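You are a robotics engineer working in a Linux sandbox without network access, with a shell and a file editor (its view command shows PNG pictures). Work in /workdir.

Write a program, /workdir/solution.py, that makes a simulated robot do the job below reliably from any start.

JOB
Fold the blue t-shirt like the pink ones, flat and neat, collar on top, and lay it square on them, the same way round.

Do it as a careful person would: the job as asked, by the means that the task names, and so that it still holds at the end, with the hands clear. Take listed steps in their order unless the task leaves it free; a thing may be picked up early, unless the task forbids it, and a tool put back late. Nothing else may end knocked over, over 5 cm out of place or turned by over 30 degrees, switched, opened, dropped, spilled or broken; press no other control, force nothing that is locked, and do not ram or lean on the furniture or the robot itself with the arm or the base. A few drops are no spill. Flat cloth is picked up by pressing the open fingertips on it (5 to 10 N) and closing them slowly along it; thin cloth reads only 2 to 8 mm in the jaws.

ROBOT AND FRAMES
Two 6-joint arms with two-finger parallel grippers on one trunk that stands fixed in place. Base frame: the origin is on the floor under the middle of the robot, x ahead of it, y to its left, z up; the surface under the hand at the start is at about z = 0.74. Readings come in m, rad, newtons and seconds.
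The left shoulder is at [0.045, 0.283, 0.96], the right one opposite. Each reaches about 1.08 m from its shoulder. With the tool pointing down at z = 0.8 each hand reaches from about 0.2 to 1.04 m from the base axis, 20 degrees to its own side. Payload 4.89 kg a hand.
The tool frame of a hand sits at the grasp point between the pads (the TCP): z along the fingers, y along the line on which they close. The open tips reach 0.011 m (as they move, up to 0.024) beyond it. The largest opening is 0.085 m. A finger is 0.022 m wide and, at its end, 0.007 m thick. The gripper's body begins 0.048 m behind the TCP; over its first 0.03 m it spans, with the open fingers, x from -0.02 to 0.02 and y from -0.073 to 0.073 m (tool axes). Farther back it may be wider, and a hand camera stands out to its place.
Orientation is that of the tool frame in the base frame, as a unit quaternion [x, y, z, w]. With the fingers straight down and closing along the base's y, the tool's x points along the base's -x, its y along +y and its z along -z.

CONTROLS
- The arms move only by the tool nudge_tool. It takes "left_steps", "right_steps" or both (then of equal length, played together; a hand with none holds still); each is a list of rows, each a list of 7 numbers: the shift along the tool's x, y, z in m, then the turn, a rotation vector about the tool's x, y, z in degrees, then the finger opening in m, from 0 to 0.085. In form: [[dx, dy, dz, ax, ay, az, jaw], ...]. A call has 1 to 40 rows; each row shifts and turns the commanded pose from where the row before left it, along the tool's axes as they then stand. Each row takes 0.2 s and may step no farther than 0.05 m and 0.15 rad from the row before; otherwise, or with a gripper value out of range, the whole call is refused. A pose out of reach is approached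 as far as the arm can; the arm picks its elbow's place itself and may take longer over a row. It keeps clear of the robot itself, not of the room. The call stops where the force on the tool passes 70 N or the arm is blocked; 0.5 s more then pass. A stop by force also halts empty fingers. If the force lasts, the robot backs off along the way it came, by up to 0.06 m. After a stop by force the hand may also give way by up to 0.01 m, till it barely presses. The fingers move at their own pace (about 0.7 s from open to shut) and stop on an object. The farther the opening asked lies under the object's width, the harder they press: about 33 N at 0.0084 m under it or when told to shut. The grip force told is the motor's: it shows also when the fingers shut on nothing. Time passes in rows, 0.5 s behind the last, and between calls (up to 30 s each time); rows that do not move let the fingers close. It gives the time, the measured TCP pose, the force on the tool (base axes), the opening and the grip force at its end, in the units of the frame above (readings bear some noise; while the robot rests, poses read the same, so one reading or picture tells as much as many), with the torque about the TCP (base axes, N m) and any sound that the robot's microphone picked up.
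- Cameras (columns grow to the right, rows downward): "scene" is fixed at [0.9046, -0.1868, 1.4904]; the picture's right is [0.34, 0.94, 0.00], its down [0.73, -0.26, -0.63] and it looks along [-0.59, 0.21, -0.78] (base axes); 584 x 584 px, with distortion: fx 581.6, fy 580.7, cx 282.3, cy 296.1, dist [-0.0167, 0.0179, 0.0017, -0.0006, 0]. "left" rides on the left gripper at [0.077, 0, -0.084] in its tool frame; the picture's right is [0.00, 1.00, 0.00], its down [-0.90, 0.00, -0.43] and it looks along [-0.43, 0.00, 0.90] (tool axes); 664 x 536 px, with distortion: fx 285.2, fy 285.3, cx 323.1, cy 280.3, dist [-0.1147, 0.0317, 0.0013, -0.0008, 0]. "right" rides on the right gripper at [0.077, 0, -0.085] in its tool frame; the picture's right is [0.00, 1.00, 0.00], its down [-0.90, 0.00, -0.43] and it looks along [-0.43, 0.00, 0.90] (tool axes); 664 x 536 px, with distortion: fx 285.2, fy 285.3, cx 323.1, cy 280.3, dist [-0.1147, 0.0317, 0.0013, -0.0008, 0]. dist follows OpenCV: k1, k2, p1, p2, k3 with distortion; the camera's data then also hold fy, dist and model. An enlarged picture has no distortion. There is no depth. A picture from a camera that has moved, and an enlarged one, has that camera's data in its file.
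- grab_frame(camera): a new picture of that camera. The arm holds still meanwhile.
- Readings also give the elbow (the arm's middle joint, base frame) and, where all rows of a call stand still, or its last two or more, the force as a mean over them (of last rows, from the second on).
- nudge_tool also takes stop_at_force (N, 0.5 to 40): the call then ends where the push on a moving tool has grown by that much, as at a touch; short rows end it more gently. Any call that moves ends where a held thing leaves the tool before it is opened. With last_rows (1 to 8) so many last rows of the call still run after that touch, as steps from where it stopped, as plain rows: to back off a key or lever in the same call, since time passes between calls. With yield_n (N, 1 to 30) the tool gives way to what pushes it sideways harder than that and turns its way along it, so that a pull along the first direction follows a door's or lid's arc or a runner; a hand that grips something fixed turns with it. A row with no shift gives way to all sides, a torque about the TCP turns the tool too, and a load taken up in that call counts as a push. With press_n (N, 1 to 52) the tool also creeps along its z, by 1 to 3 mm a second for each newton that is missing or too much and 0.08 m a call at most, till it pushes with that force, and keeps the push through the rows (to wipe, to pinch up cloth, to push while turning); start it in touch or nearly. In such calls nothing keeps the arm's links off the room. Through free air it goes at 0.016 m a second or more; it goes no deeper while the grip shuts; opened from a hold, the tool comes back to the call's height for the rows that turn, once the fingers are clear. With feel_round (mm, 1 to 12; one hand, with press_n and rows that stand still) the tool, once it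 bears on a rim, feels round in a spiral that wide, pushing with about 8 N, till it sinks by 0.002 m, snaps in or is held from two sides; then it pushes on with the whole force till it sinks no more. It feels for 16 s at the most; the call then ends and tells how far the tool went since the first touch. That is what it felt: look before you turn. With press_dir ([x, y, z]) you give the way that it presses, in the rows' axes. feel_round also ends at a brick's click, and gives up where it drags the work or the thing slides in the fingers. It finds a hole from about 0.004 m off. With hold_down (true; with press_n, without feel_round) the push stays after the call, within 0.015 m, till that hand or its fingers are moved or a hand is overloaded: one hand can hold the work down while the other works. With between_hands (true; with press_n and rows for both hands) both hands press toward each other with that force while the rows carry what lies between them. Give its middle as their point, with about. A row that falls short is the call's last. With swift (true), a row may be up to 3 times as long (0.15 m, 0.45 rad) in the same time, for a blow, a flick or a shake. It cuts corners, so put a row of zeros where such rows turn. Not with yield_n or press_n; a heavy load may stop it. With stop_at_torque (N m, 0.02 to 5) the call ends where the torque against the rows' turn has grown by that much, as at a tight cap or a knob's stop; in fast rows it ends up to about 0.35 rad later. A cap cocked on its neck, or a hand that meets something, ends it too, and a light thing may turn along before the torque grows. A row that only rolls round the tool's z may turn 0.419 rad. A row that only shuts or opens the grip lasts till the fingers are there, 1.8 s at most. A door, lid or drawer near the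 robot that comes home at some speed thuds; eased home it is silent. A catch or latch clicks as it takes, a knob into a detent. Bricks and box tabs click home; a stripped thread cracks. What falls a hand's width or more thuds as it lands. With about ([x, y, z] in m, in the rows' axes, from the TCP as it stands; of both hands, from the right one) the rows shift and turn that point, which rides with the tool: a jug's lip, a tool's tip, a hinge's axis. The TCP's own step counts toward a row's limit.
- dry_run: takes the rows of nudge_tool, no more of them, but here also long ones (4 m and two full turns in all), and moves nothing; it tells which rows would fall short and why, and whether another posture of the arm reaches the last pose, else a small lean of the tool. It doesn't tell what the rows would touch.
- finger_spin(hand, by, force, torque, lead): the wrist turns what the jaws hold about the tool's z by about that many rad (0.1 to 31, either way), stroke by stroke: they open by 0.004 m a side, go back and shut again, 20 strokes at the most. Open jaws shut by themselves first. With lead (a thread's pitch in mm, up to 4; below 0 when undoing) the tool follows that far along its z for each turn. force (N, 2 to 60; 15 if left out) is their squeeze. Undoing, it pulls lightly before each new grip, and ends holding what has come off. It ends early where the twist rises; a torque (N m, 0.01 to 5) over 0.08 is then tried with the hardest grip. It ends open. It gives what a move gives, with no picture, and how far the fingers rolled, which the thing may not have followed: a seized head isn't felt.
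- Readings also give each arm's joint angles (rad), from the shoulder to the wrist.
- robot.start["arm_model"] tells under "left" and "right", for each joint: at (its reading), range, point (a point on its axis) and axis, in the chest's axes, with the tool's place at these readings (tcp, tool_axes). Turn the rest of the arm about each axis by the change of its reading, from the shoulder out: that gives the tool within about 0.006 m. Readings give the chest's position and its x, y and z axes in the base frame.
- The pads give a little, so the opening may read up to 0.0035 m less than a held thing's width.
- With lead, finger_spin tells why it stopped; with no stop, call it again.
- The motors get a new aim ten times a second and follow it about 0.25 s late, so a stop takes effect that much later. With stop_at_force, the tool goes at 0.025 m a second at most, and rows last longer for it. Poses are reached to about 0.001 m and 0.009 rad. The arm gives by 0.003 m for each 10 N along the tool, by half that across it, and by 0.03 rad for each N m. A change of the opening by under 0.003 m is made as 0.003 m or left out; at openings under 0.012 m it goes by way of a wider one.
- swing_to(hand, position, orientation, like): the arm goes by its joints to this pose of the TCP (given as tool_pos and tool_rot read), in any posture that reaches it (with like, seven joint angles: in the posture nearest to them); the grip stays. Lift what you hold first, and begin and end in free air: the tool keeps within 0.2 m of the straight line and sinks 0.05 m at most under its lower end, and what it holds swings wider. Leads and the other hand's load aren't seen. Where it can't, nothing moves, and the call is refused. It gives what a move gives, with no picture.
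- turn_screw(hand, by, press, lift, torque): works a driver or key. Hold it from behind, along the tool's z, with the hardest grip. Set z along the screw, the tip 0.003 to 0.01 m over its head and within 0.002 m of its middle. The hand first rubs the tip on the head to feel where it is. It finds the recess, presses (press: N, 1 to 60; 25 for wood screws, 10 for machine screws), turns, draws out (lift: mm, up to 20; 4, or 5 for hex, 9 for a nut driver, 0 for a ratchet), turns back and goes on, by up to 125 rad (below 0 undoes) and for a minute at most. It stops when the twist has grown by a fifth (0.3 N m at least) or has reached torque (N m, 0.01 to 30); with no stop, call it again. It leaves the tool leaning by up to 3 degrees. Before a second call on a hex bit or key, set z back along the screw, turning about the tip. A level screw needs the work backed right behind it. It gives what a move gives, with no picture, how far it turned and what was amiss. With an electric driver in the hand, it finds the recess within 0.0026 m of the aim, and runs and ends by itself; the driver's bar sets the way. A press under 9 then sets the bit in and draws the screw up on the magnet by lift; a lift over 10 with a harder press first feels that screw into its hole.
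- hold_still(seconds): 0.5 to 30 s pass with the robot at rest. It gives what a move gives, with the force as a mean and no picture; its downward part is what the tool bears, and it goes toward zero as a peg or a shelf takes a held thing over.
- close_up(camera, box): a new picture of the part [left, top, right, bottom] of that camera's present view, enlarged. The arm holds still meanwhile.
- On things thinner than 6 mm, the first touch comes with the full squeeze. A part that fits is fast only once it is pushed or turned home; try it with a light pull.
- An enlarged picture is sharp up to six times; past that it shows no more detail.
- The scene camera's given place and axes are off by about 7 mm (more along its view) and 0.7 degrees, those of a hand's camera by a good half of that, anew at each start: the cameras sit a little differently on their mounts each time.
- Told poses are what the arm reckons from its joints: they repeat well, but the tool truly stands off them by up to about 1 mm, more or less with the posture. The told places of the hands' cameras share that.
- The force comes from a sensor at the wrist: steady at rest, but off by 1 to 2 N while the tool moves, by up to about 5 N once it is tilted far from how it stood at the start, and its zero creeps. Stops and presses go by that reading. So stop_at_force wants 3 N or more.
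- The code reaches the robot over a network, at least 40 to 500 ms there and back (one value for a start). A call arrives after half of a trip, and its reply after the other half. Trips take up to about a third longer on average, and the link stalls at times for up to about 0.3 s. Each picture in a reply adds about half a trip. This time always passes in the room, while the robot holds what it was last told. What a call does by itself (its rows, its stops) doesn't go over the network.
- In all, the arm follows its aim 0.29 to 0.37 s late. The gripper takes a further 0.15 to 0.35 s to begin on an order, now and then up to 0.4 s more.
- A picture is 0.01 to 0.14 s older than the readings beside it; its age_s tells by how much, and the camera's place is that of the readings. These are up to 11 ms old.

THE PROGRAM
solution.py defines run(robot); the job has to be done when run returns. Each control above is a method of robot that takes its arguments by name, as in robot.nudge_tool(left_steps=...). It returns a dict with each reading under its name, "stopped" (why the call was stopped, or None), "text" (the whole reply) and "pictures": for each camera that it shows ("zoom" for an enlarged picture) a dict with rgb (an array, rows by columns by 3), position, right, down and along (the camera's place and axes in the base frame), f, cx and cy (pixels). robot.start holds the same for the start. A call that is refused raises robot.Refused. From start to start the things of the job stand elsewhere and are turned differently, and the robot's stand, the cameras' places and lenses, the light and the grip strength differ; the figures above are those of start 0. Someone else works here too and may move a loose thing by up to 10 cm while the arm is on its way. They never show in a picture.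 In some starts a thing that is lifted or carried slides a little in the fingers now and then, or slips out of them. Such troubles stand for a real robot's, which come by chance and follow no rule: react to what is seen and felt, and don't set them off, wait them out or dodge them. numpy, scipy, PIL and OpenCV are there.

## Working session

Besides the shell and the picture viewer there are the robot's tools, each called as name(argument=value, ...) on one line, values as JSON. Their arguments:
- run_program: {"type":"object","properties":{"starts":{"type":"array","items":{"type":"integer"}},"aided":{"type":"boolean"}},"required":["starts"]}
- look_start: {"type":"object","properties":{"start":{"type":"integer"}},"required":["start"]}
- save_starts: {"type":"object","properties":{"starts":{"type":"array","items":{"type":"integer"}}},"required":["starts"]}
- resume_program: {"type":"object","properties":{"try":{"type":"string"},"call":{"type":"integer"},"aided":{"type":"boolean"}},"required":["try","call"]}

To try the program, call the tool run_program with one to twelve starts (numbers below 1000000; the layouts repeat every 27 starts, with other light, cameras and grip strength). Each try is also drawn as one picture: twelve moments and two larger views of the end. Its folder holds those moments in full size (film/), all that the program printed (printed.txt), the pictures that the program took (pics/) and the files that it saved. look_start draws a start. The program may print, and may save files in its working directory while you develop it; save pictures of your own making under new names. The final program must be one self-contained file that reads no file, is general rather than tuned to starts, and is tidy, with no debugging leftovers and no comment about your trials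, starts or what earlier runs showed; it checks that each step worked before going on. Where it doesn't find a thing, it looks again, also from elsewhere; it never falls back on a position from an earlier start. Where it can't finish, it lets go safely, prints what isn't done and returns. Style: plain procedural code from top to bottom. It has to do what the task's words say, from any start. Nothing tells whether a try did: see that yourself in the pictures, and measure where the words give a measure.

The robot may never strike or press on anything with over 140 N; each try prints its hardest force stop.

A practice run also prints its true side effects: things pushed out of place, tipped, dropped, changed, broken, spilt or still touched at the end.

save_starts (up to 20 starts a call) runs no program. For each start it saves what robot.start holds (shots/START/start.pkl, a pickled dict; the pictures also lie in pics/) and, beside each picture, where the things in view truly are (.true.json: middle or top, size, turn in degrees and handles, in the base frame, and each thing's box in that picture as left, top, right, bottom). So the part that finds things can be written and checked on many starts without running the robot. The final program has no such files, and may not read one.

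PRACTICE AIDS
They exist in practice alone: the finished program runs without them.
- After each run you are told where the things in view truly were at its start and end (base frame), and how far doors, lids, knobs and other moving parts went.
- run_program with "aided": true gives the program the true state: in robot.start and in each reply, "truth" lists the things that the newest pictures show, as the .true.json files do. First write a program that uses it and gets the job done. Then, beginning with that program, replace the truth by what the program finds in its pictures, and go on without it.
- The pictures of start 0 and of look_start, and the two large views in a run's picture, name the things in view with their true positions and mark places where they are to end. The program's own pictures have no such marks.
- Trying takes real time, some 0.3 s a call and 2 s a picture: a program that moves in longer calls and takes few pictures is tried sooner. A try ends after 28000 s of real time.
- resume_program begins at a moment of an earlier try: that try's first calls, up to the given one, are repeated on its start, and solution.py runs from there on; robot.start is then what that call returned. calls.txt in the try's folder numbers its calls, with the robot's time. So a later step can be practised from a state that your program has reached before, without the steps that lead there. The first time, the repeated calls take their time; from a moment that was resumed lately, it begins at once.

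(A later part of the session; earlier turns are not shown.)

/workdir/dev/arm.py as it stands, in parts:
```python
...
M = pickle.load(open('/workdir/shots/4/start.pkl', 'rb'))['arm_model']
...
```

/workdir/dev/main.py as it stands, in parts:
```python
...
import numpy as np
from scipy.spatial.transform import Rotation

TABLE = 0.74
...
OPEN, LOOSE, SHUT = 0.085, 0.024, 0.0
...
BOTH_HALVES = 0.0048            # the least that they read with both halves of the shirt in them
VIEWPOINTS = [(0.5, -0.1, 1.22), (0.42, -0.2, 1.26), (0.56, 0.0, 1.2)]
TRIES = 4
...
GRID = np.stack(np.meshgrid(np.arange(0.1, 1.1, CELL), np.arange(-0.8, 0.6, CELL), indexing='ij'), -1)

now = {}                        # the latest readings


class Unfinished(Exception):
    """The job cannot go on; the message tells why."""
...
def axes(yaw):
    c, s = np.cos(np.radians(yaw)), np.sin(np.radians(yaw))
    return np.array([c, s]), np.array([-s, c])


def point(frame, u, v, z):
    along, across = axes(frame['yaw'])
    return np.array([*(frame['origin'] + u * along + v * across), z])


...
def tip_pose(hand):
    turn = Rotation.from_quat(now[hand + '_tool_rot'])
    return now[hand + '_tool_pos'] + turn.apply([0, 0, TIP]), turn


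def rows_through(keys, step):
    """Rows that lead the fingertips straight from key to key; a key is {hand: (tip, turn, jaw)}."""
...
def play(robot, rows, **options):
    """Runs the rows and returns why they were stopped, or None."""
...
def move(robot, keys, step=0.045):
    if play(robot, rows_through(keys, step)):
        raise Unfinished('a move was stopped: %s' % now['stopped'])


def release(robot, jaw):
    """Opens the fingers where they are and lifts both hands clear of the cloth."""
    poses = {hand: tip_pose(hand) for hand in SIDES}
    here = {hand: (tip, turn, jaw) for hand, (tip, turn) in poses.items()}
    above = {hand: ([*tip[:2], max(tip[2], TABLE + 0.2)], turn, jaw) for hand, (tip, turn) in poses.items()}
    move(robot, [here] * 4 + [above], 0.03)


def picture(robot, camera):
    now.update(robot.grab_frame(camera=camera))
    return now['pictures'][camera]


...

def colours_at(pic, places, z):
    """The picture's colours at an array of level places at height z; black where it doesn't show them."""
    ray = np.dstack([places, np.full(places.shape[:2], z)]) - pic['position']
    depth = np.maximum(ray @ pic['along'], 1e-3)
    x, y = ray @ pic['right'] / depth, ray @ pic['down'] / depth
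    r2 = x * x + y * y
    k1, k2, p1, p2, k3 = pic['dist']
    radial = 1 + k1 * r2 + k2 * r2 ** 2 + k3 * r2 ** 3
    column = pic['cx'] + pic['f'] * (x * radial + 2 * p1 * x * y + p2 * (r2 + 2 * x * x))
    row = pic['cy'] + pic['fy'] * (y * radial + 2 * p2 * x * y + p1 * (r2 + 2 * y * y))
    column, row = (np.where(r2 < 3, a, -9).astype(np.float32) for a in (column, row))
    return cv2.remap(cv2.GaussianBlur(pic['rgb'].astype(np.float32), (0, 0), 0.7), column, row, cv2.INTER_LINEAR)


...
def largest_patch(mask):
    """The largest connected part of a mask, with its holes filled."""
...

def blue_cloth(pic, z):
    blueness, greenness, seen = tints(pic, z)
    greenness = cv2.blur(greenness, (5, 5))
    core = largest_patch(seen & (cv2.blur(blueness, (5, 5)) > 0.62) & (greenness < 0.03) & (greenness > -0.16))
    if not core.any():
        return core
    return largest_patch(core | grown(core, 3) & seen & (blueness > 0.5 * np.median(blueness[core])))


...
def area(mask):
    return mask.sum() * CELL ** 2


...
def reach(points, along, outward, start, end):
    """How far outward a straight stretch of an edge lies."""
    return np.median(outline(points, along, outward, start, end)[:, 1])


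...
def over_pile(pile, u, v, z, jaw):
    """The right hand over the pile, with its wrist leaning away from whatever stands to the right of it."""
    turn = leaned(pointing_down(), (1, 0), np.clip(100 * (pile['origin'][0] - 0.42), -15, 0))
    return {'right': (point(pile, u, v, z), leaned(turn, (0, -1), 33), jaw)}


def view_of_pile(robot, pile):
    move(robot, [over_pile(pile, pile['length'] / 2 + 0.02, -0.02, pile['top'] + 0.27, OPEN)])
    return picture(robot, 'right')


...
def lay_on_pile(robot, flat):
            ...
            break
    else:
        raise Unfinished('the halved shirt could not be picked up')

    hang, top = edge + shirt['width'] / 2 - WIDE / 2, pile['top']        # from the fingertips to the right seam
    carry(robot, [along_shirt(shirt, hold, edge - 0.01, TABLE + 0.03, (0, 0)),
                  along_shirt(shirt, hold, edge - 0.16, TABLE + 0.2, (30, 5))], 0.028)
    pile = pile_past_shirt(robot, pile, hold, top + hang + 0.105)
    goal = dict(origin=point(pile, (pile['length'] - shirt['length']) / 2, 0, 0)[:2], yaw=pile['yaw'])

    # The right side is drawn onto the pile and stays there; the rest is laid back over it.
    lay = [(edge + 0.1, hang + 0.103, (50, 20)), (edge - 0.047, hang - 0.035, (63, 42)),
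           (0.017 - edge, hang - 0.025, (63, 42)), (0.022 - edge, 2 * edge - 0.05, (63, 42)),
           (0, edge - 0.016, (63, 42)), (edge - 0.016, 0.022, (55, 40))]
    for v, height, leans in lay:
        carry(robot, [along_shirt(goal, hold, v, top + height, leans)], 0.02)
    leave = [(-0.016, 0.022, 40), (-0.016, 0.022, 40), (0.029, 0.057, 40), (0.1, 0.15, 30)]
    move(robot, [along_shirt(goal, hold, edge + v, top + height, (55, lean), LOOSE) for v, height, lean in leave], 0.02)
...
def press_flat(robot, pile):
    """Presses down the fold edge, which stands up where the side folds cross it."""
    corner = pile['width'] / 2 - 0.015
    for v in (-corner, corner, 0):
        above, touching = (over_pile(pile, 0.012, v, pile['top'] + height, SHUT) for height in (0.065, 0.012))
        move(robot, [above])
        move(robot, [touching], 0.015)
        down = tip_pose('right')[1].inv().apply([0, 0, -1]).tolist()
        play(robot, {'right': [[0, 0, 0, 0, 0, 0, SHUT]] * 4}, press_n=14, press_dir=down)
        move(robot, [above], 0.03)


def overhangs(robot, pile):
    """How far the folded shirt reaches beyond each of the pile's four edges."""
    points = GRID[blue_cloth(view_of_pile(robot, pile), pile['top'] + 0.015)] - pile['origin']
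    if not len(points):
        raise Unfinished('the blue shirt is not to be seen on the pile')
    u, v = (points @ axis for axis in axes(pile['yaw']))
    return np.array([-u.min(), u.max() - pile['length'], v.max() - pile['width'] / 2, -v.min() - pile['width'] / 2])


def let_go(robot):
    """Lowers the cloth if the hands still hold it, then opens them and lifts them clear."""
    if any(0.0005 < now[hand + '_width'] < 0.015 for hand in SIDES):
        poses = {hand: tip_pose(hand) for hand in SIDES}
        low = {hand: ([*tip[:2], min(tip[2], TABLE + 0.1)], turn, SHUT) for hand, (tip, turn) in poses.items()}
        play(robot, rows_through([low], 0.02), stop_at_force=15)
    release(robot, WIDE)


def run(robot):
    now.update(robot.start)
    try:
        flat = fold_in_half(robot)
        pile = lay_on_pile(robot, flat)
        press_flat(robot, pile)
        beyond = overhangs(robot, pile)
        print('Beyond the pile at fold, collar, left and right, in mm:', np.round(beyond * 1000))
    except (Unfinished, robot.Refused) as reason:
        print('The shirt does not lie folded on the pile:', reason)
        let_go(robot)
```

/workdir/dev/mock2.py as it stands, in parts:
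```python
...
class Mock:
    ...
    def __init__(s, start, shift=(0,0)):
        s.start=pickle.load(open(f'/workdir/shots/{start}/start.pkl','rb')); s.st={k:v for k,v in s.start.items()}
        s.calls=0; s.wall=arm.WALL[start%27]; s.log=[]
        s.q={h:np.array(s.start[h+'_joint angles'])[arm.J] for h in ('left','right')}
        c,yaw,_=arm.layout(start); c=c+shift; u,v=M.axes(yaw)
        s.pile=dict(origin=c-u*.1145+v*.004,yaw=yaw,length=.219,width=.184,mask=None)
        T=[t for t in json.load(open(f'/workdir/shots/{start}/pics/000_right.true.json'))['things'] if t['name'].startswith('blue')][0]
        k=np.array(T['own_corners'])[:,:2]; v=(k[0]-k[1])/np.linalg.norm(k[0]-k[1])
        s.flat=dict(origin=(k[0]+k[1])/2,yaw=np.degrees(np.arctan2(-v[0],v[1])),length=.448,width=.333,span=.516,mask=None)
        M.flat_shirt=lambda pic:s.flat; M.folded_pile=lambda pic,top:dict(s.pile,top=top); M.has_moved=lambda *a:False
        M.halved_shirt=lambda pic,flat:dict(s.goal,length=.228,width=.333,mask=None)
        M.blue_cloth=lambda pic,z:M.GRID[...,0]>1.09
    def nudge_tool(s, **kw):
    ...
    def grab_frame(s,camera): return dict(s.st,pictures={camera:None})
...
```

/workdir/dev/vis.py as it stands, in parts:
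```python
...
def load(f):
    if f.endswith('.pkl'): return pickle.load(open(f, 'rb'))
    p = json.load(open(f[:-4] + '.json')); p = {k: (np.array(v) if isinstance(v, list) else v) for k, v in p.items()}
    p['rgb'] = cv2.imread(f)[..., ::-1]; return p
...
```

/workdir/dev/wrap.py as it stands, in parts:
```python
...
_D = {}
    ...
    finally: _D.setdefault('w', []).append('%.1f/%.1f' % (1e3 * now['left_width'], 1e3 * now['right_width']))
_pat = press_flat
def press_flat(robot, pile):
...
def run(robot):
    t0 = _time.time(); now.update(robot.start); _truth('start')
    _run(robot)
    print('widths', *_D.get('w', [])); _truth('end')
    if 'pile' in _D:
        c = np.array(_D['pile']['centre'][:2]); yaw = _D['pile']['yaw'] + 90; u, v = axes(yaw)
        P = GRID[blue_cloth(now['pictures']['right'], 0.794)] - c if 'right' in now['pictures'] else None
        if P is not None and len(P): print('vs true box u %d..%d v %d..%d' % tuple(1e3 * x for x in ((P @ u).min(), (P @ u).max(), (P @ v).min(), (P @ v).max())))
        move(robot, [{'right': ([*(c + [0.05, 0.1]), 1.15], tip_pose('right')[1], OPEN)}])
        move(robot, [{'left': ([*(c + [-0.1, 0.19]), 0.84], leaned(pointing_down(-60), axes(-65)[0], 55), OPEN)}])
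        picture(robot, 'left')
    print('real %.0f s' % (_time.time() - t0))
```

```bash
cd /workdir && python3 - <<'EOF'
import re
s=open('dev/main.py').read()
s=s.replace("from scipy.spatial.transform import Rotation\n","from scipy.optimize import least_squares\nfrom scipy.spatial.transform import Rotation\n")
s=s.replace("""VIEWPOINTS = [""","""CORNERS = [(0.005, -0.0425, 0.015), (0.005, 0.0425, 0.015)]     # inner corners of the open fingers, in tool axes
VIEWPOINTS = [""")
s=s.replace("""now = {}                        # the latest readings
""","""now = {}                        # the latest readings
mounts = {}                     # how far a hand's camera sits off its told place, in tool axes
""")
s=s.replace('''def picture(robot, camera):
    now.update(robot.grab_frame(camera=camera))
    return now['pictures'][camera]
''','''def picture(robot, hand):
    """A new picture from a hand's camera, with the camera's place corrected once the open fingers were seen."""
    now.update(robot.grab_frame(camera=hand))
    pic, turn = now['pictures'][hand], tip_pose(hand)[1]
    if hand not in mounts and now[hand + '_width'] > OPEN - 0.001:
        error = camera_error(pic, now[hand + '_tool_pos'] + turn.apply(CORNERS))
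        if error is not None:
            mounts[hand] = turn.inv().apply(error)
    return dict(pic, position=pic['position'] + turn.apply(mounts.get(hand, [0, 0, 0])))
''')
s=s.replace('''def colours_at(pic, places, z):
    """The picture's colours at an array of level places at height z; black where it doesn't show them."""
    ray = np.dstack([places, np.full(places.shape[:2], z)]) - pic['position']
    depth''','''def pixels(pic, points):
    """The columns and rows at which a picture shows an array of points; off the picture for those far aside."""
    ray = points - pic['position']
    depth''')
s=s.replace('''    column, row = (np.where(r2 < 3, a, -9).astype(np.float32) for a in (column, row))
    return cv2.remap(cv2.GaussianBlur(pic['rgb'].astype(np.float32), (0, 0), 0.7), column, row, cv2.INTER_LINEAR)
''','''    return np.where(r2 < 3, [column, row], -9)


def smoothed(pic):
    return cv2.GaussianBlur(pic['rgb'].astype(np.float32), (0, 0), 0.7)


def colours_at(pic, places, z):
    """The picture's colours at an array of level places at height z; black where it doesn't show them."""
    columns, rows = pixels(pic, np.dstack([places, np.full(places.shape[:2], z)])).astype(np.float32)
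    return cv2.remap(smoothed(pic), columns, rows, cv2.INTER_LINEAR)
''')
s=s.replace('''def blue_cloth(pic, z):''','''def camera_error(pic, corners):
    """How far a camera is off its told place, from where it sees the corners of its dark fingers; None if unclear."""
    brightness = smoothed(pic).max(-1)
    columns, rows = pixels(pic, corners).astype(int)
    band = brightness[rows[0] - 30:rows[0] + 55]
    dark = band < 0.35 * np.median(band[:, columns[0] + 35:columns[1] - 35])
    seen = []
    for column, inward in zip(columns, (1, -1)):
        down, across = np.nonzero(largest_patch(dark[:, column - 45:column + 45]))
        if not len(down):
            return None
        inner = (inward * across).max()
        seen.append((column - 45 + inward * inner, rows[0] - 30 + down[inward * across > inner - 14].min()))
    fit = least_squares(lambda error: (pixels(pic, corners - error).T - seen).ravel(), np.zeros(3))
    return fit.x if np.abs(fit.fun).max() < 2.5 and np.linalg.norm(fit.x) < 0.02 else None


def blue_cloth(pic, z):''')
open('dev/main.py','w').write(s)
EOF
cat > dev/f5.py <<'EOF'
import sys,glob,pickle,json,warnings; sys.path.insert(0,'dev')
from main import *
import vis, f3
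E=[]
for s in range(27):
    st=pickle.load(open(f'shots/{s}/start.pkl','rb')); p=st['pictures']['right']; R=Rotation.from_quat(st['right_tool_rot'])
    e=camera_error(p,st['right_tool_pos']+R.apply(CORNERS))
    print(s,np.round(R.inv().apply(np.array(p['position'])-st['right_tool_pos'])*1e3,1),None if e is None else np.round(e*1e3,1),np.round(1e3*(f3.fix(p)['position']-p['position']),1))
    if e is not None: E.append(e)
print(np.mean(E,0)*1e3)
EOF
python3 dev/f5.py
```

```text
0 [ 76.9   0.4 -84.3] [0.1 0.5 5. ] [-0.5  1.1  5. ]
1 [ 77.1  -0.3 -84.1] [-1.4  1.7  2.7] [-2.1  1.1  2.7]
2 [ 76.7  -0.2 -84. ] [-1.6 -1.4 10.7] [-1.6 -1.6 10.7]
3 [ 76.3  -0.2 -84.2] [-3.4 -4.7  1.2] [-3.4 -4.9  1.2]
4 [ 76.3   0.  -84.3] [-0.3  2.2 -0.7] [-0.2  2.4 -0.7]
5 [ 76.   -0.2 -82.8] [-3.7  2.  10.5] [-3.3  1.9  9.1]
6 [ 77.3  -0.2 -84.1] [-6.8 -0.2  1.3] [-7.6 -0.7  1.3]
7 [ 76.9   0.5 -84.3] [ 1.2  2.4 -5. ] [ 0.6  3.  -5. ]
8 [ 76.1   0.1 -83.5] [-1.4 -1.8 10.9] [-1.  -1.9 10.2]
9 [ 76.5   0.  -83.8] [-1.9  3.5  3.8] [-1.9  3.6  3.5]
10 [ 76.9   0.3 -84.2] [ 2.8 -0.7  1.3] [ 2.5 -0.4  1.4]
11 [ 76.9  -0.4 -84.3] [ 3.7  1.5 -3.1] [ 3.2  1.1 -3. ]
12 [ 77.1   0.4 -84.4] [ 0.7 -2.4  5.8] [-0.1 -2.3  6. ]
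13 [ 77.1   0.3 -84.2] [ 0.7 -1.9 -2.6] [ 0.2 -1.7 -2.6]
14 [ 76.6   0.4 -84. ] [-3.5 -0.8  2.8] [-3.8 -0.5  2.5]
15 [ 77.1  -0.1 -84.1] [ 6.9  1.9 -0.7] [ 6.4  1.7 -0.7]
16 [ 76.2   0.2 -84.1] [-1.8  0.1  6.1] [-1.7  0.2  5.9]
17 [ 77.2  -0.1 -84.5] [-0.4 -2.3  2.1] [-1.1 -2.2  2.4]
18 [ 76.7  -0.3 -84.3] [ 4.3  0.6 -0.6] [ 4.   0.4 -0.5]
19 [ 76.7  -0.4 -84.1] [ 4.   0.5 -0.7] [ 3.7 -0.  -0.7]
20 [ 77.4   0.  -83.8] [  3.2   1.2 -14.1] [  2.1   0.9 -14.6]
21 [ 77.1  -0.3 -84. ] [ 5.9  2.9 -9.2] [ 5.2  3.  -9.5]
22 [ 77.3   0.2 -84.1] [-0.5 -4.6  1.5] [-1.3 -4.3  1.5]
23 [ 77.1   0.1 -84. ] [-1.4 -1.8 -1.5] [-2.1 -1.5 -1.7]
24 [ 77.1  -0.3 -84.2] [ 0.4  1.  -5.5] [-0.3  0.9 -5.5]
25 [ 76.3  -0.1 -84.3] [-6.6  0.1 -3.5] [-6.5  0.  -3.3]
26 [ 76.8   0.6 -84.6] [-1.6  0.5  0.8] [-1.9  1.1  1.3]
[-0.08762547  0.00242739  0.71119714]
```

```bash
cd /workdir && python3 - <<'EOF'
s=open('dev/main.py').read()
s=s.replace('''def release(robot, jaw):
    """Opens the fingers where they are and lifts both hands clear of the cloth."""''','''def release(robot, jaw):
    """Opens the fingers where they are and lifts both hands clear of the cloth, as far as they can go."""''')
s=s.replace("    move(robot, [here] * 4 + [above], 0.03)\n","    play(robot, rows_through([here] * 4 + [above], 0.03))\n")
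s=s.replace('''    goal = dict(origin=point(pile, (pile['length'] - shirt['length']) / 2, 0, 0)[:2], yaw=pile['yaw'])
''','''    # The aim allows for the cloth's creep towards the fold edge and to the left as it is laid and pressed.
    goal = dict(origin=point(pile, (pile['length'] - shirt['length']) / 2 + 0.007, -0.005, 0)[:2], yaw=pile['yaw'])
''')
s=s.replace("over_pile(pile, 0.012, v, pile['top'] + height, SHUT)","over_pile(pile, 0.019, v - 0.004, pile['top'] + height, SHUT)")
s=s.replace('''        above, touching = (over_pile(pile, 0.019, v - 0.004, pile['top'] + height, SHUT) for height in (0.065, 0.012))
''','''        above, touching = (over_pile(pile, 0.019, v, pile['top'] + height, SHUT) for height in (0.065, 0.012))
''')
s=s.replace('''    corner = pile['width'] / 2 - 0.015
    for v in (-corner, corner, 0):''','''    for v in (0.011 - pile['width'] / 2, pile['width'] / 2 - 0.019, 0):''')
a=s.index('def overhangs'); b=s.index('def let_go')
s=s[:a]+'''def check_result(robot, pile):
    """Makes sure that the folded shirt lies square on the pile, with nothing sticking out."""
    mask = blue_cloth(view_of_pile(robot, pile), pile['top'] + 0.015)
    if area(mask) < 0.75 * pile['length'] * pile['width']:
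        raise Unfinished('the shirt does not cover the pile')
    points = GRID[mask] - point(pile, pile['length'] / 2, 0, 0)[:2]
    u, v = axes(pile['yaw'])
    for along, outward, size in ((v, u, pile['length']), (u, v, pile['width'])):
        if abs(np.ptp(points @ outward) - size) > 0.025:
            raise Unfinished('its size differs from that of the pile by over 2.5 cm')
        if max(abs((side * points @ outward).max() - size / 2) for side in (1, -1)) > 0.025:
            raise Unfinished('an edge lies over 2.5 cm off that of the pile')
    for along, outward in ((v, -u), (u, v), (u, -v)):
        if (points @ outward).max() - reach(points, along, outward, -0.07, 0.07) > 0.015:
            raise Unfinished('a part sticks out by over 1.5 cm')


'''+s[b:]
s=s.replace("for along, outward, size in ((v, u, pile['length']), (u, v, pile['width'])):","for outward, size in ((u, pile['length']), (v, pile['width'])):")
s=s.replace('''        beyond = overhangs(robot, pile)
        print('Beyond the pile at fold, collar, left and right, in mm:', np.round(beyond * 1000))
''','''        check_result(robot, pile)
        print('The blue shirt lies folded on the pile.')
''')
s=s.replace("print('The shirt does not lie folded on the pile:', reason)","print('The blue shirt does not lie neatly folded on the pile:', reason)")
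open('dev/main.py','w').write(s)
m=open('dev/mock2.py').read()
m=m.replace("M.blue_cloth=lambda pic,z:M.GRID[...,0]>1.09","M.blue_cloth=lambda pic,z:M.GRID[...,0]>1.09; M.picture=lambda r,h:None")
open('dev/mock2.py','w').write(m)
w=open('dev/wrap.py').read()
w=w.replace("P = GRID[blue_cloth(now['pictures']['right'], 0.794)] - c if 'right' in now['pictures'] else None","P = GRID[blue_cloth(_D['pic'], 0.794)] - c")
w=w.replace("_pat = press_flat","""_pic = picture
def picture(robot, hand):
    _D['pic'] = _pic(robot, hand); return _D['pic']
_pat = press_flat""")
w=w.replace("print('widths',","print('mount', np.round(1e3 * mounts.get('right', np.nan), 1), 'widths',")
open('dev/wrap.py','w').write(w)
EOF
OMP_NUM_THREADS=1 python3 dev/mock2.py | grep -B1 '^    '; cat dev/main.py dev/wrap.py > solution.py; sed -n '/^def press_flat/,$p' dev/main.py; awk 'length>120' dev/main.py
```

```text
def press_flat(robot, pile):
    """Presses down the fold edge, which stands up where the side folds cross it."""
    for v in (0.011 - pile['width'] / 2, pile['width'] / 2 - 0.019, 0):
        above, touching = (over_pile(pile, 0.019, v, pile['top'] + height, SHUT) for height in (0.065, 0.012))
        move(robot, [above])
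        move(robot, [touching], 0.015)
        down = tip_pose('right')[1].inv().apply([0, 0, -1]).tolist()
        play(robot, {'right': [[0, 0, 0, 0, 0, 0, SHUT]] * 4}, press_n=14, press_dir=down)
        move(robot, [above], 0.03)


def check_result(robot, pile):
    """Makes sure that the folded shirt lies square on the pile, with nothing sticking out."""
    mask = blue_cloth(view_of_pile(robot, pile), pile['top'] + 0.015)
    if area(mask) < 0.75 * pile['length'] * pile['width']:
        raise Unfinished('the shirt does not cover the pile')
    points = GRID[mask] - point(pile, pile['length'] / 2, 0, 0)[:2]
    u, v = axes(pile['yaw'])
    for outward, size in ((u, pile['length']), (v, pile['width'])):
        if abs(np.ptp(points @ outward) - size) > 0.025:
            raise Unfinished('its size differs from that of the pile by over 2.5 cm')
        if max(abs((side * points @ outward).max() - size / 2) for side in (1, -1)) > 0.025:
            raise Unfinished('an edge lies over 2.5 cm off that of the pile')
    for along, outward in ((v, -u), (u, v), (u, -v)):
        if (points @ outward).max() - reach(points, along, outward, -0.07, 0.07) > 0.015:
            raise Unfinished('a part sticks out by over 1.5 cm')


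def let_go(robot):
    """Lowers the cloth if the hands still hold it, then opens them and lifts them clear."""
    if any(0.0005 < now[hand + '_width'] < 0.015 for hand in SIDES):
        poses = {hand: tip_pose(hand) for hand in SIDES}
        low = {hand: ([*tip[:2], min(tip[2], TABLE + 0.1)], turn, SHUT) for hand, (tip, turn) in poses.items()}
        play(robot, rows_through([low], 0.02), stop_at_force=15)
    release(robot, WIDE)


def run(robot):
    now.update(robot.start)
    try:
        flat = fold_in_half(robot)
        pile = lay_on_pile(robot, flat)
        press_flat(robot, pile)
        check_result(robot, pile)
        print('The blue shirt lies folded on the pile.')
    except (Unfinished, robot.Refused) as reason:
        print('The blue shirt does not lie neatly folded on the pile:', reason)
        let_go(robot)
```

run_program(starts=[57,58,60,61,62,64,67,68,72,74,75,76], aided=true)

```text
start 57: the program ran to its end; ended at 115 s after 57 calls; force stops 0; side effects: none; picture: runs/027_start57/film.png
truly, at the start (base frame, m): blue t-shirt middle [0.646, -0.077, 0.742], its own corners (two of the hem, then the upper outer ends) [[0.384, 0.034, 0.742], [0.456, -0.29, 0.742], [0.813, -0.299, 0.743], [0.703, 0.194, 0.743]], the middle of its top edge [0.844, -0.033, 0.742], 100% lying open; folded pink t-shirt middle [0.545, -0.451, 0.771], turned -103.0 degrees; folded pink t-shirt middle [0.555, -0.452, 0.75], turned -105.0 degrees
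truly, at the end (base frame, m): blue t-shirt middle [0.529, -0.449, 0.792], its own corners (two of the hem, then the upper outer ends) [[0.65, -0.451, 0.784], [0.615, -0.492, 0.783], [0.544, -0.414, 0.783], [0.545, -0.501, 0.796]], the middle of its top edge [0.637, -0.466, 0.789], 29% lying open; folded pink t-shirt middle [0.545, -0.451, 0.771], turned -103.0 degrees; folded pink t-shirt middle [0.555, -0.452, 0.75], turned -105.0 degrees
  T start hL(-265,436,-40) hR(-122,136,-40) sR(226,208,-39) sL(8,664,-39) neck(197,474,-40) top -34
flat_shirt ori=[ 0.424 -0.126] yaw=12.6 len=0.45 wid=0.333 spa=0.517
pinch True t16 w 3.2 3.6
measure_pile ori=[ 0.438 -0.426] yaw=-12.0 len=0.217 wid=0.179 top=0.782
halved_shirt ori=[ 0.435 -0.033] yaw=12.7 len=0.225 wid=0.333
pinch True t58 w 7.6 6.5
in air ori=[ 0.443 -0.417] yaw=-13.4 len=0.22 wid=0.187 top=0.782
  T laid hL(102,23,2) hR(77,-24,1) sR(-9,34,1) sL(11,-48,15) neck(93,6,7) top 36
The blue shirt lies folded on the pile.
mount [ 0.8 -1.4  9.5] widths 3.2/3.2 6.8/6.5 6.8/5.9 6.8/5.9 6.8/5.9 6.8/5.9 6.8/5.9 6.8/5.9 6.8/5.9
  T end hL(102,23,2) hR(77,-24,1) sR(-9,35,1) sL(11,-48,14) neck(93,6,7) top 30
vs true box u -115..110 v -99..101
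real 1180 s

start 58: the program ran to its end; ended at 103 s after 57 calls; force stops 0; side effects: none; picture: runs/027_start58/film.png
truly, at the start (base frame, m): blue t-shirt middle [0.6, -0.007, 0.742], its own corners (two of the hem, then the upper outer ends) [[0.347, 0.125, 0.742], [0.394, -0.204, 0.742], [0.749, -0.24, 0.743], [0.678, 0.259, 0.743]], the middle of its top edge [0.801, 0.022, 0.742], 100% lying open; folded pink t-shirt middle [0.504, -0.403, 0.771], turned -95.0 degrees; folded pink t-shirt middle [0.514, -0.405, 0.75], turned -97.0 degrees; floral cloth middle [0.844, 0.425, 0.766], its own corners [[0.887, 0.381, 0.74], [0.797, 0.287, 0.758], [0.712, 0.505, 0.74], [0.859, 0.607, 0.74]], 29% lying open
truly, at the end (base frame, m): blue t-shirt middle [0.496, -0.406, 0.793], its own corners (two of the hem, then the upper outer ends) [[0.599, -0.394, 0.783], [0.583, -0.425, 0.783], [0.528, -0.365, 0.783], [0.521, -0.457, 0.791]], the middle of its top edge [0.61, -0.408, 0.784], 28% lying open; folded pink t-shirt middle [0.504, -0.403, 0.771], turned -95.0 degrees; folded pink t-shirt middle [0.514, -0.405, 0.75], turned -97.0 degrees
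  T start hL(-202,512,-40) hR(-126,188,-40) sR(229,183,-39) sL(115,674,-39) neck(258,449,-40) top -32
flat_shirt ori=[ 0.367 -0.044] yaw=7.9 len=0.444 wid=0.332 spa=0.514
pinch True t15 w 3.6 3.2
measure_pile ori=[ 0.391 -0.396] yaw=-4.8 len=0.216 wid=0.179 top=0.783
halved_shirt ori=[ 0.43  -0.001] yaw=7.7 len=0.231 wid=0.332
pinch True t54 w 6.5 7.2
in air ori=[ 0.39  -0.399] yaw=-4.1 len=0.223 wid=0.179 top=0.783
  T laid hL(93,18,1) hR(80,-16,1) sR(20,39,1) sL(22,-52,9) neck(107,4,2) top 44
The blue shirt lies folded on the pile.
mount [-2.1  1.3  8.9] widths 3.2/3.2 5.8/6.8 5.8/6.8 5.8/6.8 5.8/6.8 5.8/6.8 5.8/6.8 5.8/6.8 5.8/6.8
  T end hL(93,17,1) hR(80,-15,1) sR(20,39,1) sL(21,-52,9) neck(106,4,2) top 30
vs true box u -116..115 v -102..92
real 1136 s

start 60: the program ran to its end; ended at 108 s after 57 calls; force stops 0; side effects: none; picture: runs/027_start60/film.png
truly, at the start (base frame, m): blue t-shirt middle [0.667, -0.022, 0.742], its own corners (two of the hem, then the upper outer ends) [[0.408, 0.098, 0.742], [0.471, -0.229, 0.742], [0.826, -0.248, 0.743], [0.732, 0.247, 0.743]], the middle of its top edge [0.866, 0.016, 0.742], 100% lying open; folded pink t-shirt middle [0.536, -0.416, 0.771], turned -96.0 degrees; folded pink t-shirt middle [0.546, -0.419, 0.75], turned -98.0 degrees; floral cloth middle [0.894, 0.425, 0.766], its own corners [[0.937, 0.38, 0.74], [0.847, 0.286, 0.758], [0.762, 0.505, 0.74], [0.909, 0.607, 0.74]], 29% lying open
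truly, at the end (base frame, m): blue t-shirt middle [0.524, -0.415, 0.791], its own corners (two of the hem, then the upper outer ends) [[0.645, -0.396, 0.783], [0.625, -0.444, 0.783], [0.543, -0.374, 0.783], [0.542, -0.465, 0.791]], the middle of its top edge [0.633, -0.423, 0.79], 29% lying open; folded pink t-shirt middle [0.537, -0.416, 0.771], turned -96.0 degrees; folded pink t-shirt middle [0.546, -0.419, 0.75], turned -98.0 degrees
  T start hL(-181,497,-40) hR(-84,179,-40) sR(270,197,-39) sL(125,679,-39) neck(283,464,-40) top -33
flat_shirt ori=[ 0.442 -0.065] yaw=10.7 len=0.448 wid=0.333 spa=0.517
pinch True t16 w 3.1 3.1
measure_pile ori=[ 0.427 -0.405] yaw=-4.9 len=0.218 wid=0.181 top=0.782
halved_shirt ori=[0.457 0.   ] yaw=9.7 len=0.226 wid=0.333
pinch True t57 w 6.5 7.2
in air ori=[ 0.429 -0.4  ] yaw=-5.5 len=0.221 wid=0.188 top=0.782
  T laid hL(106,32,1) hR(90,-18,1) sR(2,41,1) sL(11,-49,9) neck(98,3,8) top 42
The blue shirt lies folded on the pile.
mount [ 4.9  1.2 -6.9] widths 3.1/3.1 6.0/6.7 6.0/6.7 6.0/6.7 6.0/6.7 6.0/6.7 6.0/6.7 6.0/6.7 6.0/6.7
  T end hL(105,31,1) hR(90,-18,1) sR(1,42,1) sL(10,-48,9) neck(96,3,8) top 29
vs true box u -113..113 v -98..100
real 1024 s

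start 61: the program ran to its end; ended at 106 s after 57 calls; force stops 0; side effects: none; picture: runs/027_start61/film.png
truly, at the start (base frame, m): blue t-shirt middle [0.61, -0.028, 0.742], its own corners (two of the hem, then the upper outer ends) [[0.353, 0.096, 0.742], [0.411, -0.232, 0.742], [0.766, -0.257, 0.743], [0.68, 0.24, 0.743]], the middle of its top edge [0.81, 0.007, 0.742], 100% lying open; folded pink t-shirt middle [0.538, -0.417, 0.771], turned -104.0 degrees; folded pink t-shirt middle [0.548, -0.418, 0.75], turned -106.0 degrees; floral cloth middle [0.844, 0.425, 0.766], its own corners [[0.887, 0.38, 0.74], [0.797, 0.286, 0.758], [0.712, 0.505, 0.74], [0.859, 0.607, 0.74]], 29% lying open
truly, at the end (base frame, m): blue t-shirt middle [0.526, -0.42, 0.793], its own corners (two of the hem, then the upper outer ends) [[0.635, -0.432, 0.783], [0.605, -0.458, 0.783], [0.545, -0.386, 0.783], [0.542, -0.463, 0.8]], the middle of its top edge [0.638, -0.441, 0.787], 29% lying open; folded pink t-shirt middle [0.538, -0.417, 0.771], turned -104.0 degrees; folded pink t-shirt middle [0.548, -0.418, 0.75], turned -106.0 degrees
  T start hL(-303,453,-40) hR(-167,148,-40) sR(182,210,-39) sL(-21,671,-39) neck(161,477,-40) top -33
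flat_shirt ori=[ 0.382 -0.073] yaw=10.4 len=0.446 wid=0.332 spa=0.515
pinch True t18 w 5.2 3.6
measure_pile ori=[ 0.429 -0.393] yaw=-13.4 len=0.217 wid=0.179 top=0.783
halved_shirt ori=[ 0.426 -0.012] yaw=10.2 len=0.234 wid=0.332
pinch True t57 w 7.6 6.4
in air ori=[ 0.433 -0.388] yaw=-13.5 len=0.22 wid=0.19 top=0.783
  T laid hL(97,8,1) hR(74,-22,1) sR(0,31,1) sL(15,-43,18) neck(103,1,5) top 38
The blue shirt lies folded on the pile.
mount [-2.  -0.3 -0.6] widths 3.6/3.6 6.9/6.0 6.4/6.0 6.4/6.0 6.0/5.2 6.0/5.2 6.0/5.2 6.0/5.2 6.0/5.2
  T end hL(97,8,1) hR(74,-23,1) sR(0,31,1) sL(15,-43,18) neck(102,0,5) top 30
vs true box u -117..117 v -105..89
real 1195 s

start 62: the program ran to its end; ended at 118 s after 57 calls; force stops 0; side effects: none; picture: runs/027_start62/film.png
truly, at the start (base frame, m): blue t-shirt middle [0.631, -0.012, 0.742], its own corners (two of the hem, then the upper outer ends) [[0.375, 0.114, 0.742], [0.431, -0.215, 0.742], [0.786, -0.241, 0.743], [0.702, 0.256, 0.743]], the middle of its top edge [0.831, 0.022, 0.742], 100% lying open; folded pink t-shirt middle [0.54, -0.411, 0.771], turned -85.0 degrees; folded pink t-shirt middle [0.552, -0.403, 0.75], turned -88.0 degrees; floral cloth middle [0.844, 0.425, 0.766], its own corners [[0.887, 0.381, 0.74], [0.797, 0.287, 0.758], [0.712, 0.505, 0.74], [0.859, 0.607, 0.74]], 29% lying open
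truly, at the end (base frame, m): blue t-shirt middle [0.531, -0.413, 0.794], its own corners (two of the hem, then the upper outer ends) [[0.642, -0.382, 0.783], [0.629, -0.412, 0.783], [0.542, -0.365, 0.782], [0.556, -0.459, 0.791]], the middle of its top edge [0.639, -0.401, 0.791], 27% lying open; folded pink t-shirt middle [0.54, -0.411, 0.771], turned -85.0 degrees; folded pink t-shirt middle [0.552, -0.403, 0.75], turned -88.0 degrees
  T start hL(-118,537,-40) hR(-91,204,-40) sR(259,147,-39) sL(219,650,-39) neck(327,405,-40) top -34
flat_shirt ori=[ 0.405 -0.052] yaw=9.6 len=0.449 wid=0.332 spa=0.517
pinch True t18 w 3.1 3.1
measure_pile ori=[ 0.43  -0.419] yaw=4.9 len=0.217 wid=0.18 top=0.783
halved_shirt ori=[ 0.433 -0.026] yaw=9.6 len=0.226 wid=0.332
pinch True t61 w 7.3 6.8
in air ori=[ 0.432 -0.421] yaw=4.4 len=0.22 wid=0.176 top=0.783
  T laid hL(104,19,1) hR(88,-8,1) sR(6,45,0) sL(11,-49,10) neck(100,2,9) top 54
The blue shirt lies folded on the pile.
mount [ 9.  -1.4 -1.1] widths 3.1/3.1 6.5/6.5 6.0/6.5 6.0/6.5 4.7/6.0 4.4/6.0 4.4/6.0 4.4/6.0 3.9/6.0
  T end hL(104,19,1) hR(88,-8,1) sR(6,45,0) sL(11,-49,9) neck(99,1,9) top 34
vs true box u -109..115 v -96..95
real 1297 s

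start 64: the program ran to its end; ended at 108 s after 57 calls; force stops 0; side effects: none; picture: runs/027_start64/film.png
truly, at the start (base frame, m): blue t-shirt middle [0.663, -0.076, 0.742], its own corners (two of the hem, then the upper outer ends) [[0.4, 0.035, 0.742], [0.474, -0.289, 0.742], [0.831, -0.296, 0.743], [0.719, 0.196, 0.743]], the middle of its top edge [0.861, -0.031, 0.742], 100% lying open; folded pink t-shirt middle [0.531, -0.451, 0.771], turned -84.0 degrees; folded pink t-shirt middle [0.543, -0.443, 0.75], turned -87.0 degrees; floral cloth middle [0.894, 0.375, 0.766], its own corners [[0.937, 0.33, 0.74], [0.847, 0.236, 0.758], [0.762, 0.455, 0.74], [0.909, 0.557, 0.74]], 29% lying open
truly, at the end (base frame, m): blue t-shirt middle [0.518, -0.451, 0.793], its own corners (two of the hem, then the upper outer ends) [[0.622, -0.42, 0.783], [0.603, -0.445, 0.783], [0.536, -0.401, 0.782], [0.551, -0.495, 0.791]], the middle of its top edge [0.632, -0.44, 0.787], 28% lying open; folded pink t-shirt middle [0.531, -0.451, 0.771], turned -84.0 degrees; folded pink t-shirt middle [0.543, -0.443, 0.75], turned -87.0 degrees
  T start hL(-79,497,-40) hR(-39,167,-40) sR(314,122,-39) sL(254,623,-39) neck(372,383,-40) top -34
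flat_shirt ori=[ 0.436 -0.126] yaw=12.6 len=0.448 wid=0.333 spa=0.517
pinch True t20 w 4.4 3.6
measure_pile ori=[ 0.42 -0.46] yaw=5.9 len=0.217 wid=0.18 top=0.782
halved_shirt ori=[ 0.449 -0.053] yaw=12.3 len=0.234 wid=0.333
pinch True t60 w 7.6 7.1
in air ori=[ 0.42  -0.454] yaw=5.7 len=0.221 wid=0.189 top=0.782
  T laid hL(93,21,1) hR(71,-1,1) sR(10,49,0) sL(15,-45,9) neck(101,0,6) top 44
The blue shirt lies folded on the pile.
mount [-4.2  2.1  6.4] widths 4.0/3.6 6.7/6.7 6.3/6.7 6.3/6.7 6.3/6.7 6.3/6.7 6.3/6.7 6.3/6.7 6.3/6.7
  T end hL(93,21,1) hR(72,-1,1) sR(10,49,0) sL(15,-45,9) neck(101,0,5) top 29
vs true box u -119..113 v -93..98
real 1200 s

start 67: the program ran to its end; ended at 108 s after 57 calls; force stops 0; side effects: none; picture: runs/027_start67/film.png
truly, at the start (base frame, m): blue t-shirt middle [0.604, -0.02, 0.742], its own corners (two of the hem, then the upper outer ends) [[0.354, 0.118, 0.742], [0.394, -0.213, 0.742], [0.748, -0.257, 0.743], [0.688, 0.244, 0.743]], the middle of its top edge [0.806, 0.004, 0.742], 100% lying open; folded pink t-shirt middle [0.502, -0.406, 0.771], turned -98.0 degrees; folded pink t-shirt middle [0.511, -0.41, 0.75], turned -100.0 degrees; floral cloth middle [0.844, 0.425, 0.766], its own corners [[0.887, 0.381, 0.74], [0.797, 0.287, 0.758], [0.712, 0.505, 0.74], [0.859, 0.607, 0.74]], 29% lying open
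truly, at the end (base frame, m): blue t-shirt middle [0.49, -0.404, 0.792], its own corners (two of the hem, then the upper outer ends) [[0.597, -0.399, 0.783], [0.575, -0.422, 0.783], [0.521, -0.361, 0.783], [0.513, -0.459, 0.791]], the middle of its top edge [0.602, -0.42, 0.785], 28% lying open; folded pink t-shirt middle [0.502, -0.406, 0.771], turned -97.0 degrees; folded pink t-shirt middle [0.511, -0.41, 0.75], turned -100.0 degrees
  T start hL(-219,498,-40) hR(-133,176,-40) sR(222,181,-39) sL(93,669,-39) neck(243,448,-40) top -34
flat_shirt ori=[ 0.373 -0.048] yaw=6.7 len=0.447 wid=0.333 spa=0.514
pinch True t14 w 3.5 3.5
measure_pile ori=[ 0.391 -0.388] yaw=-8.1 len=0.217 wid=0.179 top=0.783
halved_shirt ori=[0.431 0.004] yaw=6.7 len=0.233 wid=0.333
pinch True t56 w 7.9 6.8
in air ori=[ 0.392 -0.383] yaw=-7.7 len=0.22 wid=0.189 top=0.783
  T laid hL(94,20,1) hR(73,-5,1) sR(12,47,1) sL(17,-51,9) neck(100,0,4) top 48
The blue shirt lies folded on the pile.
mount [-0.5  0.6 -0. ] widths 3.5/3.5 7.3/6.8 7.3/6.8 6.8/6.4 6.8/6.4 6.8/6.4 6.8/6.4 6.8/6.4 6.8/6.4
  T end hL(93,18,1) hR(74,-6,1) sR(13,46,1) sL(17,-51,9) neck(100,-1,3) top 30
vs true box u -118..112 v -98..98
real 1156 s

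start 68: the program ran to its end; ended at 120 s after 57 calls; force stops 0; side effects: none; picture: runs/027_start68/film.png
truly, at the start (base frame, m): blue t-shirt middle [0.64, -0.028, 0.742], its own corners (two of the hem, then the upper outer ends) [[0.386, 0.102, 0.742], [0.436, -0.227, 0.742], [0.791, -0.26, 0.743], [0.715, 0.238, 0.743]], the middle of its top edge [0.841, 0.002, 0.742], 100% lying open; folded pink t-shirt middle [0.52, -0.418, 0.771], turned -78.0 degrees; folded pink t-shirt middle [0.531, -0.406, 0.75], turned -80.0 degrees
truly, at the end (base frame, m): blue t-shirt middle [0.508, -0.42, 0.791], its own corners (two of the hem, then the upper outer ends) [[0.616, -0.361, 0.784], [0.598, -0.411, 0.783], [0.513, -0.375, 0.783], [0.543, -0.459, 0.791]], the middle of its top edge [0.615, -0.397, 0.789], 29% lying open; folded pink t-shirt middle [0.521, -0.418, 0.771], turned -78.0 degrees; folded pink t-shirt middle [0.531, -0.406, 0.75], turned -80.0 degrees
  T start hL(-22,536,-40) hR(-42,204,-40) sR(297,98,-39) sL(327,601,-39) neck(401,344,-40) top -32
flat_shirt ori=[ 0.414 -0.06 ] yaw=8.7 len=0.449 wid=0.333 spa=0.517
pinch True t21 w 3.6 3.2
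measure_pile ori=[ 0.413 -0.438] yaw=12.1 len=0.217 wid=0.181 top=0.783
halved_shirt ori=[ 0.437 -0.024] yaw=8.5 len=0.226 wid=0.333
pinch True t64 w 6.8 6.8
in air ori=[ 0.412 -0.43 ] yaw=11.7 len=0.22 wid=0.189 top=0.783
  T laid hL(105,35,2) hR(77,-9,1) sR(2,43,1) sL(12,-44,9) neck(97,1,7) top 39
The blue shirt lies folded on the pile.
mount [ 7.8  3.9 -6.8] widths 3.6/3.2 6.8/6.4 6.4/6.4 6.4/6.4 6.4/6.0 6.4/6.0 6.4/6.0 6.4/6.0 6.4/6.0
  T end hL(104,36,2) hR(76,-9,1) sR(1,43,1) sL(12,-44,9) neck(96,0,7) top 25
vs true box u -118..113 v -97..99
real 1135 s

start 72: the program ran to its end; ended at 106 s after 57 calls; force stops 0; side effects: none; picture: runs/027_start72/film.png
truly, at the start (base frame, m): blue t-shirt middle [0.594, -0.029, 0.742], its own corners (two of the hem, then the upper outer ends) [[0.351, 0.12, 0.742], [0.375, -0.212, 0.742], [0.727, -0.273, 0.743], [0.69, 0.23, 0.743]], the middle of its top edge [0.796, -0.015, 0.742], 100% lying open; folded pink t-shirt middle [0.539, -0.44, 0.771], turned -93.0 degrees; folded pink t-shirt middle [0.549, -0.441, 0.75], turned -96.0 degrees; floral cloth middle [0.844, 0.425, 0.766], its own corners [[0.887, 0.381, 0.74], [0.797, 0.287, 0.758], [0.712, 0.505, 0.74], [0.859, 0.607, 0.74]], 29% lying open
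truly, at the end (base frame, m): blue t-shirt middle [0.526, -0.443, 0.792], its own corners (two of the hem, then the upper outer ends) [[0.647, -0.423, 0.783], [0.614, -0.453, 0.783], [0.54, -0.399, 0.783], [0.543, -0.492, 0.795]], the middle of its top edge [0.638, -0.445, 0.789], 28% lying open; folded pink t-shirt middle [0.539, -0.44, 0.771], turned -93.0 degrees; folded pink t-shirt middle [0.549, -0.441, 0.75], turned -96.0 degrees
  T start hL(-217,549,-40) hR(-175,219,-40) sR(179,176,-39) sL(115,676,-39) neck(234,437,-40) top -34
flat_shirt ori=[ 0.366 -0.048] yaw=4.3 len=0.448 wid=0.332 spa=0.516
pinch True t19 w 3.6 7.9
measure_pile ori=[ 0.429 -0.436] yaw=-2.4 len=0.217 wid=0.18 top=0.783
halved_shirt ori=[ 0.436 -0.038] yaw=3.9 len=0.229 wid=0.332
pinch True t55 w 6.3 6.9
in air ori=[ 0.43  -0.443] yaw=0.0 len=0.224 wid=0.177 top=0.783
  T laid hL(105,23,1) hR(75,-8,1) sR(-1,41,1) sL(5,-50,14) neck(99,2,8) top 45
The blue shirt lies folded on the pile.
mount [ 4.7  2.1 -1.5] widths 3.6/3.6 5.9/6.3 5.6/6.3 5.6/6.3 5.6/5.9 5.6/5.9 5.6/5.9 5.6/5.9 5.6/5.9
  T end hL(106,22,1) hR(75,-9,1) sR(-1,40,1) sL(6,-51,13) neck(99,0,7) top 31
vs true box u -117..114 v -102..92
real 1053 s

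start 74: the program ran to its end; ended at 111 s after 57 calls; force stops 0; side effects: none; picture: runs/027_start74/film.png
truly, at the start (base frame, m): blue t-shirt middle [0.649, -0.035, 0.742], its own corners (two of the hem, then the upper outer ends) [[0.402, 0.107, 0.742], [0.436, -0.225, 0.742], [0.789, -0.274, 0.743], [0.736, 0.227, 0.743]], the middle of its top edge [0.851, -0.014, 0.742], 100% lying open; folded pink t-shirt middle [0.582, -0.377, 0.771], turned -88.0 degrees; folded pink t-shirt middle [0.592, -0.372, 0.75], turned -91.0 degrees
truly, at the end (base frame, m): blue t-shirt middle [0.572, -0.379, 0.792], its own corners (two of the hem, then the upper outer ends) [[0.677, -0.356, 0.783], [0.658, -0.391, 0.783], [0.592, -0.335, 0.783], [0.604, -0.43, 0.792]], the middle of its top edge [0.687, -0.375, 0.785], 29% lying open; folded pink t-shirt middle [0.583, -0.377, 0.771], turned -88.0 degrees; folded pink t-shirt middle [0.592, -0.372, 0.75], turned -91.0 degrees
  T start hL(-162,489,-40) hR(-140,157,-40) sR(210,95,-39) sL(174,598,-39) neck(281,353,-40) top -34
flat_shirt ori=[ 0.417 -0.058] yaw=5.4 len=0.446 wid=0.332 spa=0.513
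pinch True t16 w 3.6 4.0
measure_pile ori=[ 0.472 -0.376] yaw=0.0 len=0.216 wid=0.18 top=0.783
halved_shirt ori=[0.437 0.01 ] yaw=4.7 len=0.233 wid=0.332
pinch True t57 w 7.2 7.2
in air ori=[ 0.468 -0.371] yaw=0.0 len=0.22 wid=0.186 top=0.783
  T laid hL(95,17,1) hR(74,-16,1) sR(11,41,1) sL(19,-53,10) neck(105,-1,3) top 44
The blue shirt lies folded on the pile.
mount [-4.3  1.4  2. ] widths 3.6/3.6 6.5/7.2 6.5/7.2 6.1/6.8 6.1/6.8 6.1/6.8 6.1/6.8 6.1/6.8 6.1/6.8
  T end hL(94,17,1) hR(74,-16,1) sR(10,41,1) sL(19,-53,10) neck(104,-1,3) top 28
vs true box u -117..116 v -99..98
real 1218 s

start 75: the program ran to its end; ended at 126 s after 57 calls; force stops 0; side effects: none; picture: runs/027_start75/film.png
truly, at the start (base frame, m): blue t-shirt middle [0.663, -0.01, 0.742], its own corners (two of the hem, then the upper outer ends) [[0.408, 0.118, 0.742], [0.461, -0.211, 0.742], [0.816, -0.241, 0.743], [0.736, 0.258, 0.743]], the middle of its top edge [0.863, 0.022, 0.742], 100% lying open; folded pink t-shirt middle [0.525, -0.383, 0.771], turned -100.0 degrees; folded pink t-shirt middle [0.535, -0.385, 0.75], turned -103.0 degrees; floral cloth middle [0.894, 0.425, 0.766], its own corners [[0.937, 0.381, 0.74], [0.847, 0.287, 0.758], [0.762, 0.505, 0.74], [0.909, 0.607, 0.74]], 29% lying open
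truly, at the end (base frame, m): blue t-shirt middle [0.512, -0.378, 0.792], its own corners (two of the hem, then the upper outer ends) [[0.623, -0.374, 0.783], [0.59, -0.399, 0.783], [0.537, -0.336, 0.783], [0.536, -0.431, 0.791]], the middle of its top edge [0.626, -0.396, 0.786], 29% lying open; folded pink t-shirt middle [0.525, -0.383, 0.771], turned -100.0 degrees; folded pink t-shirt middle [0.535, -0.385, 0.75], turned -103.0 degrees
  T start hL(-202,473,-40) hR(-92,158,-40) sR(261,190,-39) sL(96,667,-39) neck(262,457,-40) top -34
flat_shirt ori=[ 0.431 -0.045] yaw=8.9 len=0.447 wid=0.333 spa=0.515
pinch True t19 w 3.2 3.2
measure_pile ori=[ 0.414 -0.361] yaw=-9.7 len=0.217 wid=0.18 top=0.782
halved_shirt ori=[0.446 0.034] yaw=8.6 len=0.231 wid=0.333
pinch True t65 w 7.1 6.5
in air ori=[ 0.414 -0.356] yaw=-9.5 len=0.222 wid=0.189 top=0.782
  T laid hL(94,25,1) hR(66,-4,1) sR(3,48,1) sL(18,-45,9) neck(101,4,5) top 43
The blue shirt lies folded on the pile.
mount [ 1.8 -0.6  0.7] widths 3.2/3.2 6.8/6.5 6.5/6.5 6.5/6.0 6.5/6.0 6.5/6.0 6.5/6.0 6.5/6.0 6.5/6.0
  T end hL(94,25,1) hR(66,-4,1) sR(3,48,1) sL(19,-45,9) neck(101,4,4) top 29
vs true box u -121..112 v -91..101
real 1238 s

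start 76: the program ran to its end; ended at 103 s after 57 calls; force stops 0; side effects: none; picture: runs/027_start76/film.png
truly, at the start (base frame, m): blue t-shirt middle [0.572, -0.042, 0.742], its own corners (two of the hem, then the upper outer ends) [[0.319, 0.089, 0.742], [0.367, -0.24, 0.742], [0.723, -0.275, 0.743], [0.649, 0.225, 0.743]], the middle of its top edge [0.773, -0.012, 0.742], 100% lying open; folded pink t-shirt middle [0.472, -0.361, 0.771], turned -98.0 degrees; folded pink t-shirt middle [0.482, -0.365, 0.75], turned -100.0 degrees
truly, at the end (base frame, m): blue t-shirt middle [0.459, -0.357, 0.792], its own corners (two of the hem, then the upper outer ends) [[0.575, -0.349, 0.785], [0.551, -0.38, 0.783], [0.478, -0.312, 0.783], [0.479, -0.409, 0.792]], the middle of its top edge [0.57, -0.373, 0.79], 28% lying open; folded pink t-shirt middle [0.472, -0.361, 0.771], turned -98.0 degrees; folded pink t-shirt middle [0.482, -0.365, 0.75], turned -100.0 degrees
  T start hL(-214,424,-40) hR(-120,105,-40) sR(236,120,-39) sL(93,604,-39) neck(249,387,-40) top -34
flat_shirt ori=[ 0.345 -0.075] yaw=8.3 len=0.448 wid=0.332 spa=0.516
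pinch True t15 w 3.6 3.6
measure_pile ori=[ 0.362 -0.346] yaw=-7.1 len=0.218 wid=0.18 top=0.784
halved_shirt ori=[0.418 0.054] yaw=8.0 len=0.228 wid=0.332
pinch True t54 w 6.4 6.4
in air ori=[ 0.364 -0.341] yaw=-7.6 len=0.22 wid=0.188 top=0.784
  T laid hL(100,27,3) hR(80,-7,1) sR(0,49,1) sL(13,-46,11) neck(98,1,8) top 41
The blue shirt lies folded on the pile.
mount [ 3.8  2.7 -0.5] widths 3.2/3.6 5.2/6.0 5.2/6.0 5.2/6.0 4.8/6.0 4.8/6.0 4.8/6.0 4.8/6.0 4.8/6.0
  T end hL(100,26,3) hR(80,-7,1) sR(0,49,1) sL(13,-46,10) neck(98,1,8) top 28
vs true box u -119..113 v -93..99
real 991 s
```

```bash
cd /workdir && cp dev/main.py dev/main_v3.py && python3 dev/ends.py runs/027_start{57,58,60,61,62,64} && cp dev/m.png dev/m2.png && python3 dev/ends.py runs/027_start{67,68,72,74,75,76}
```

```text
(no output)
```

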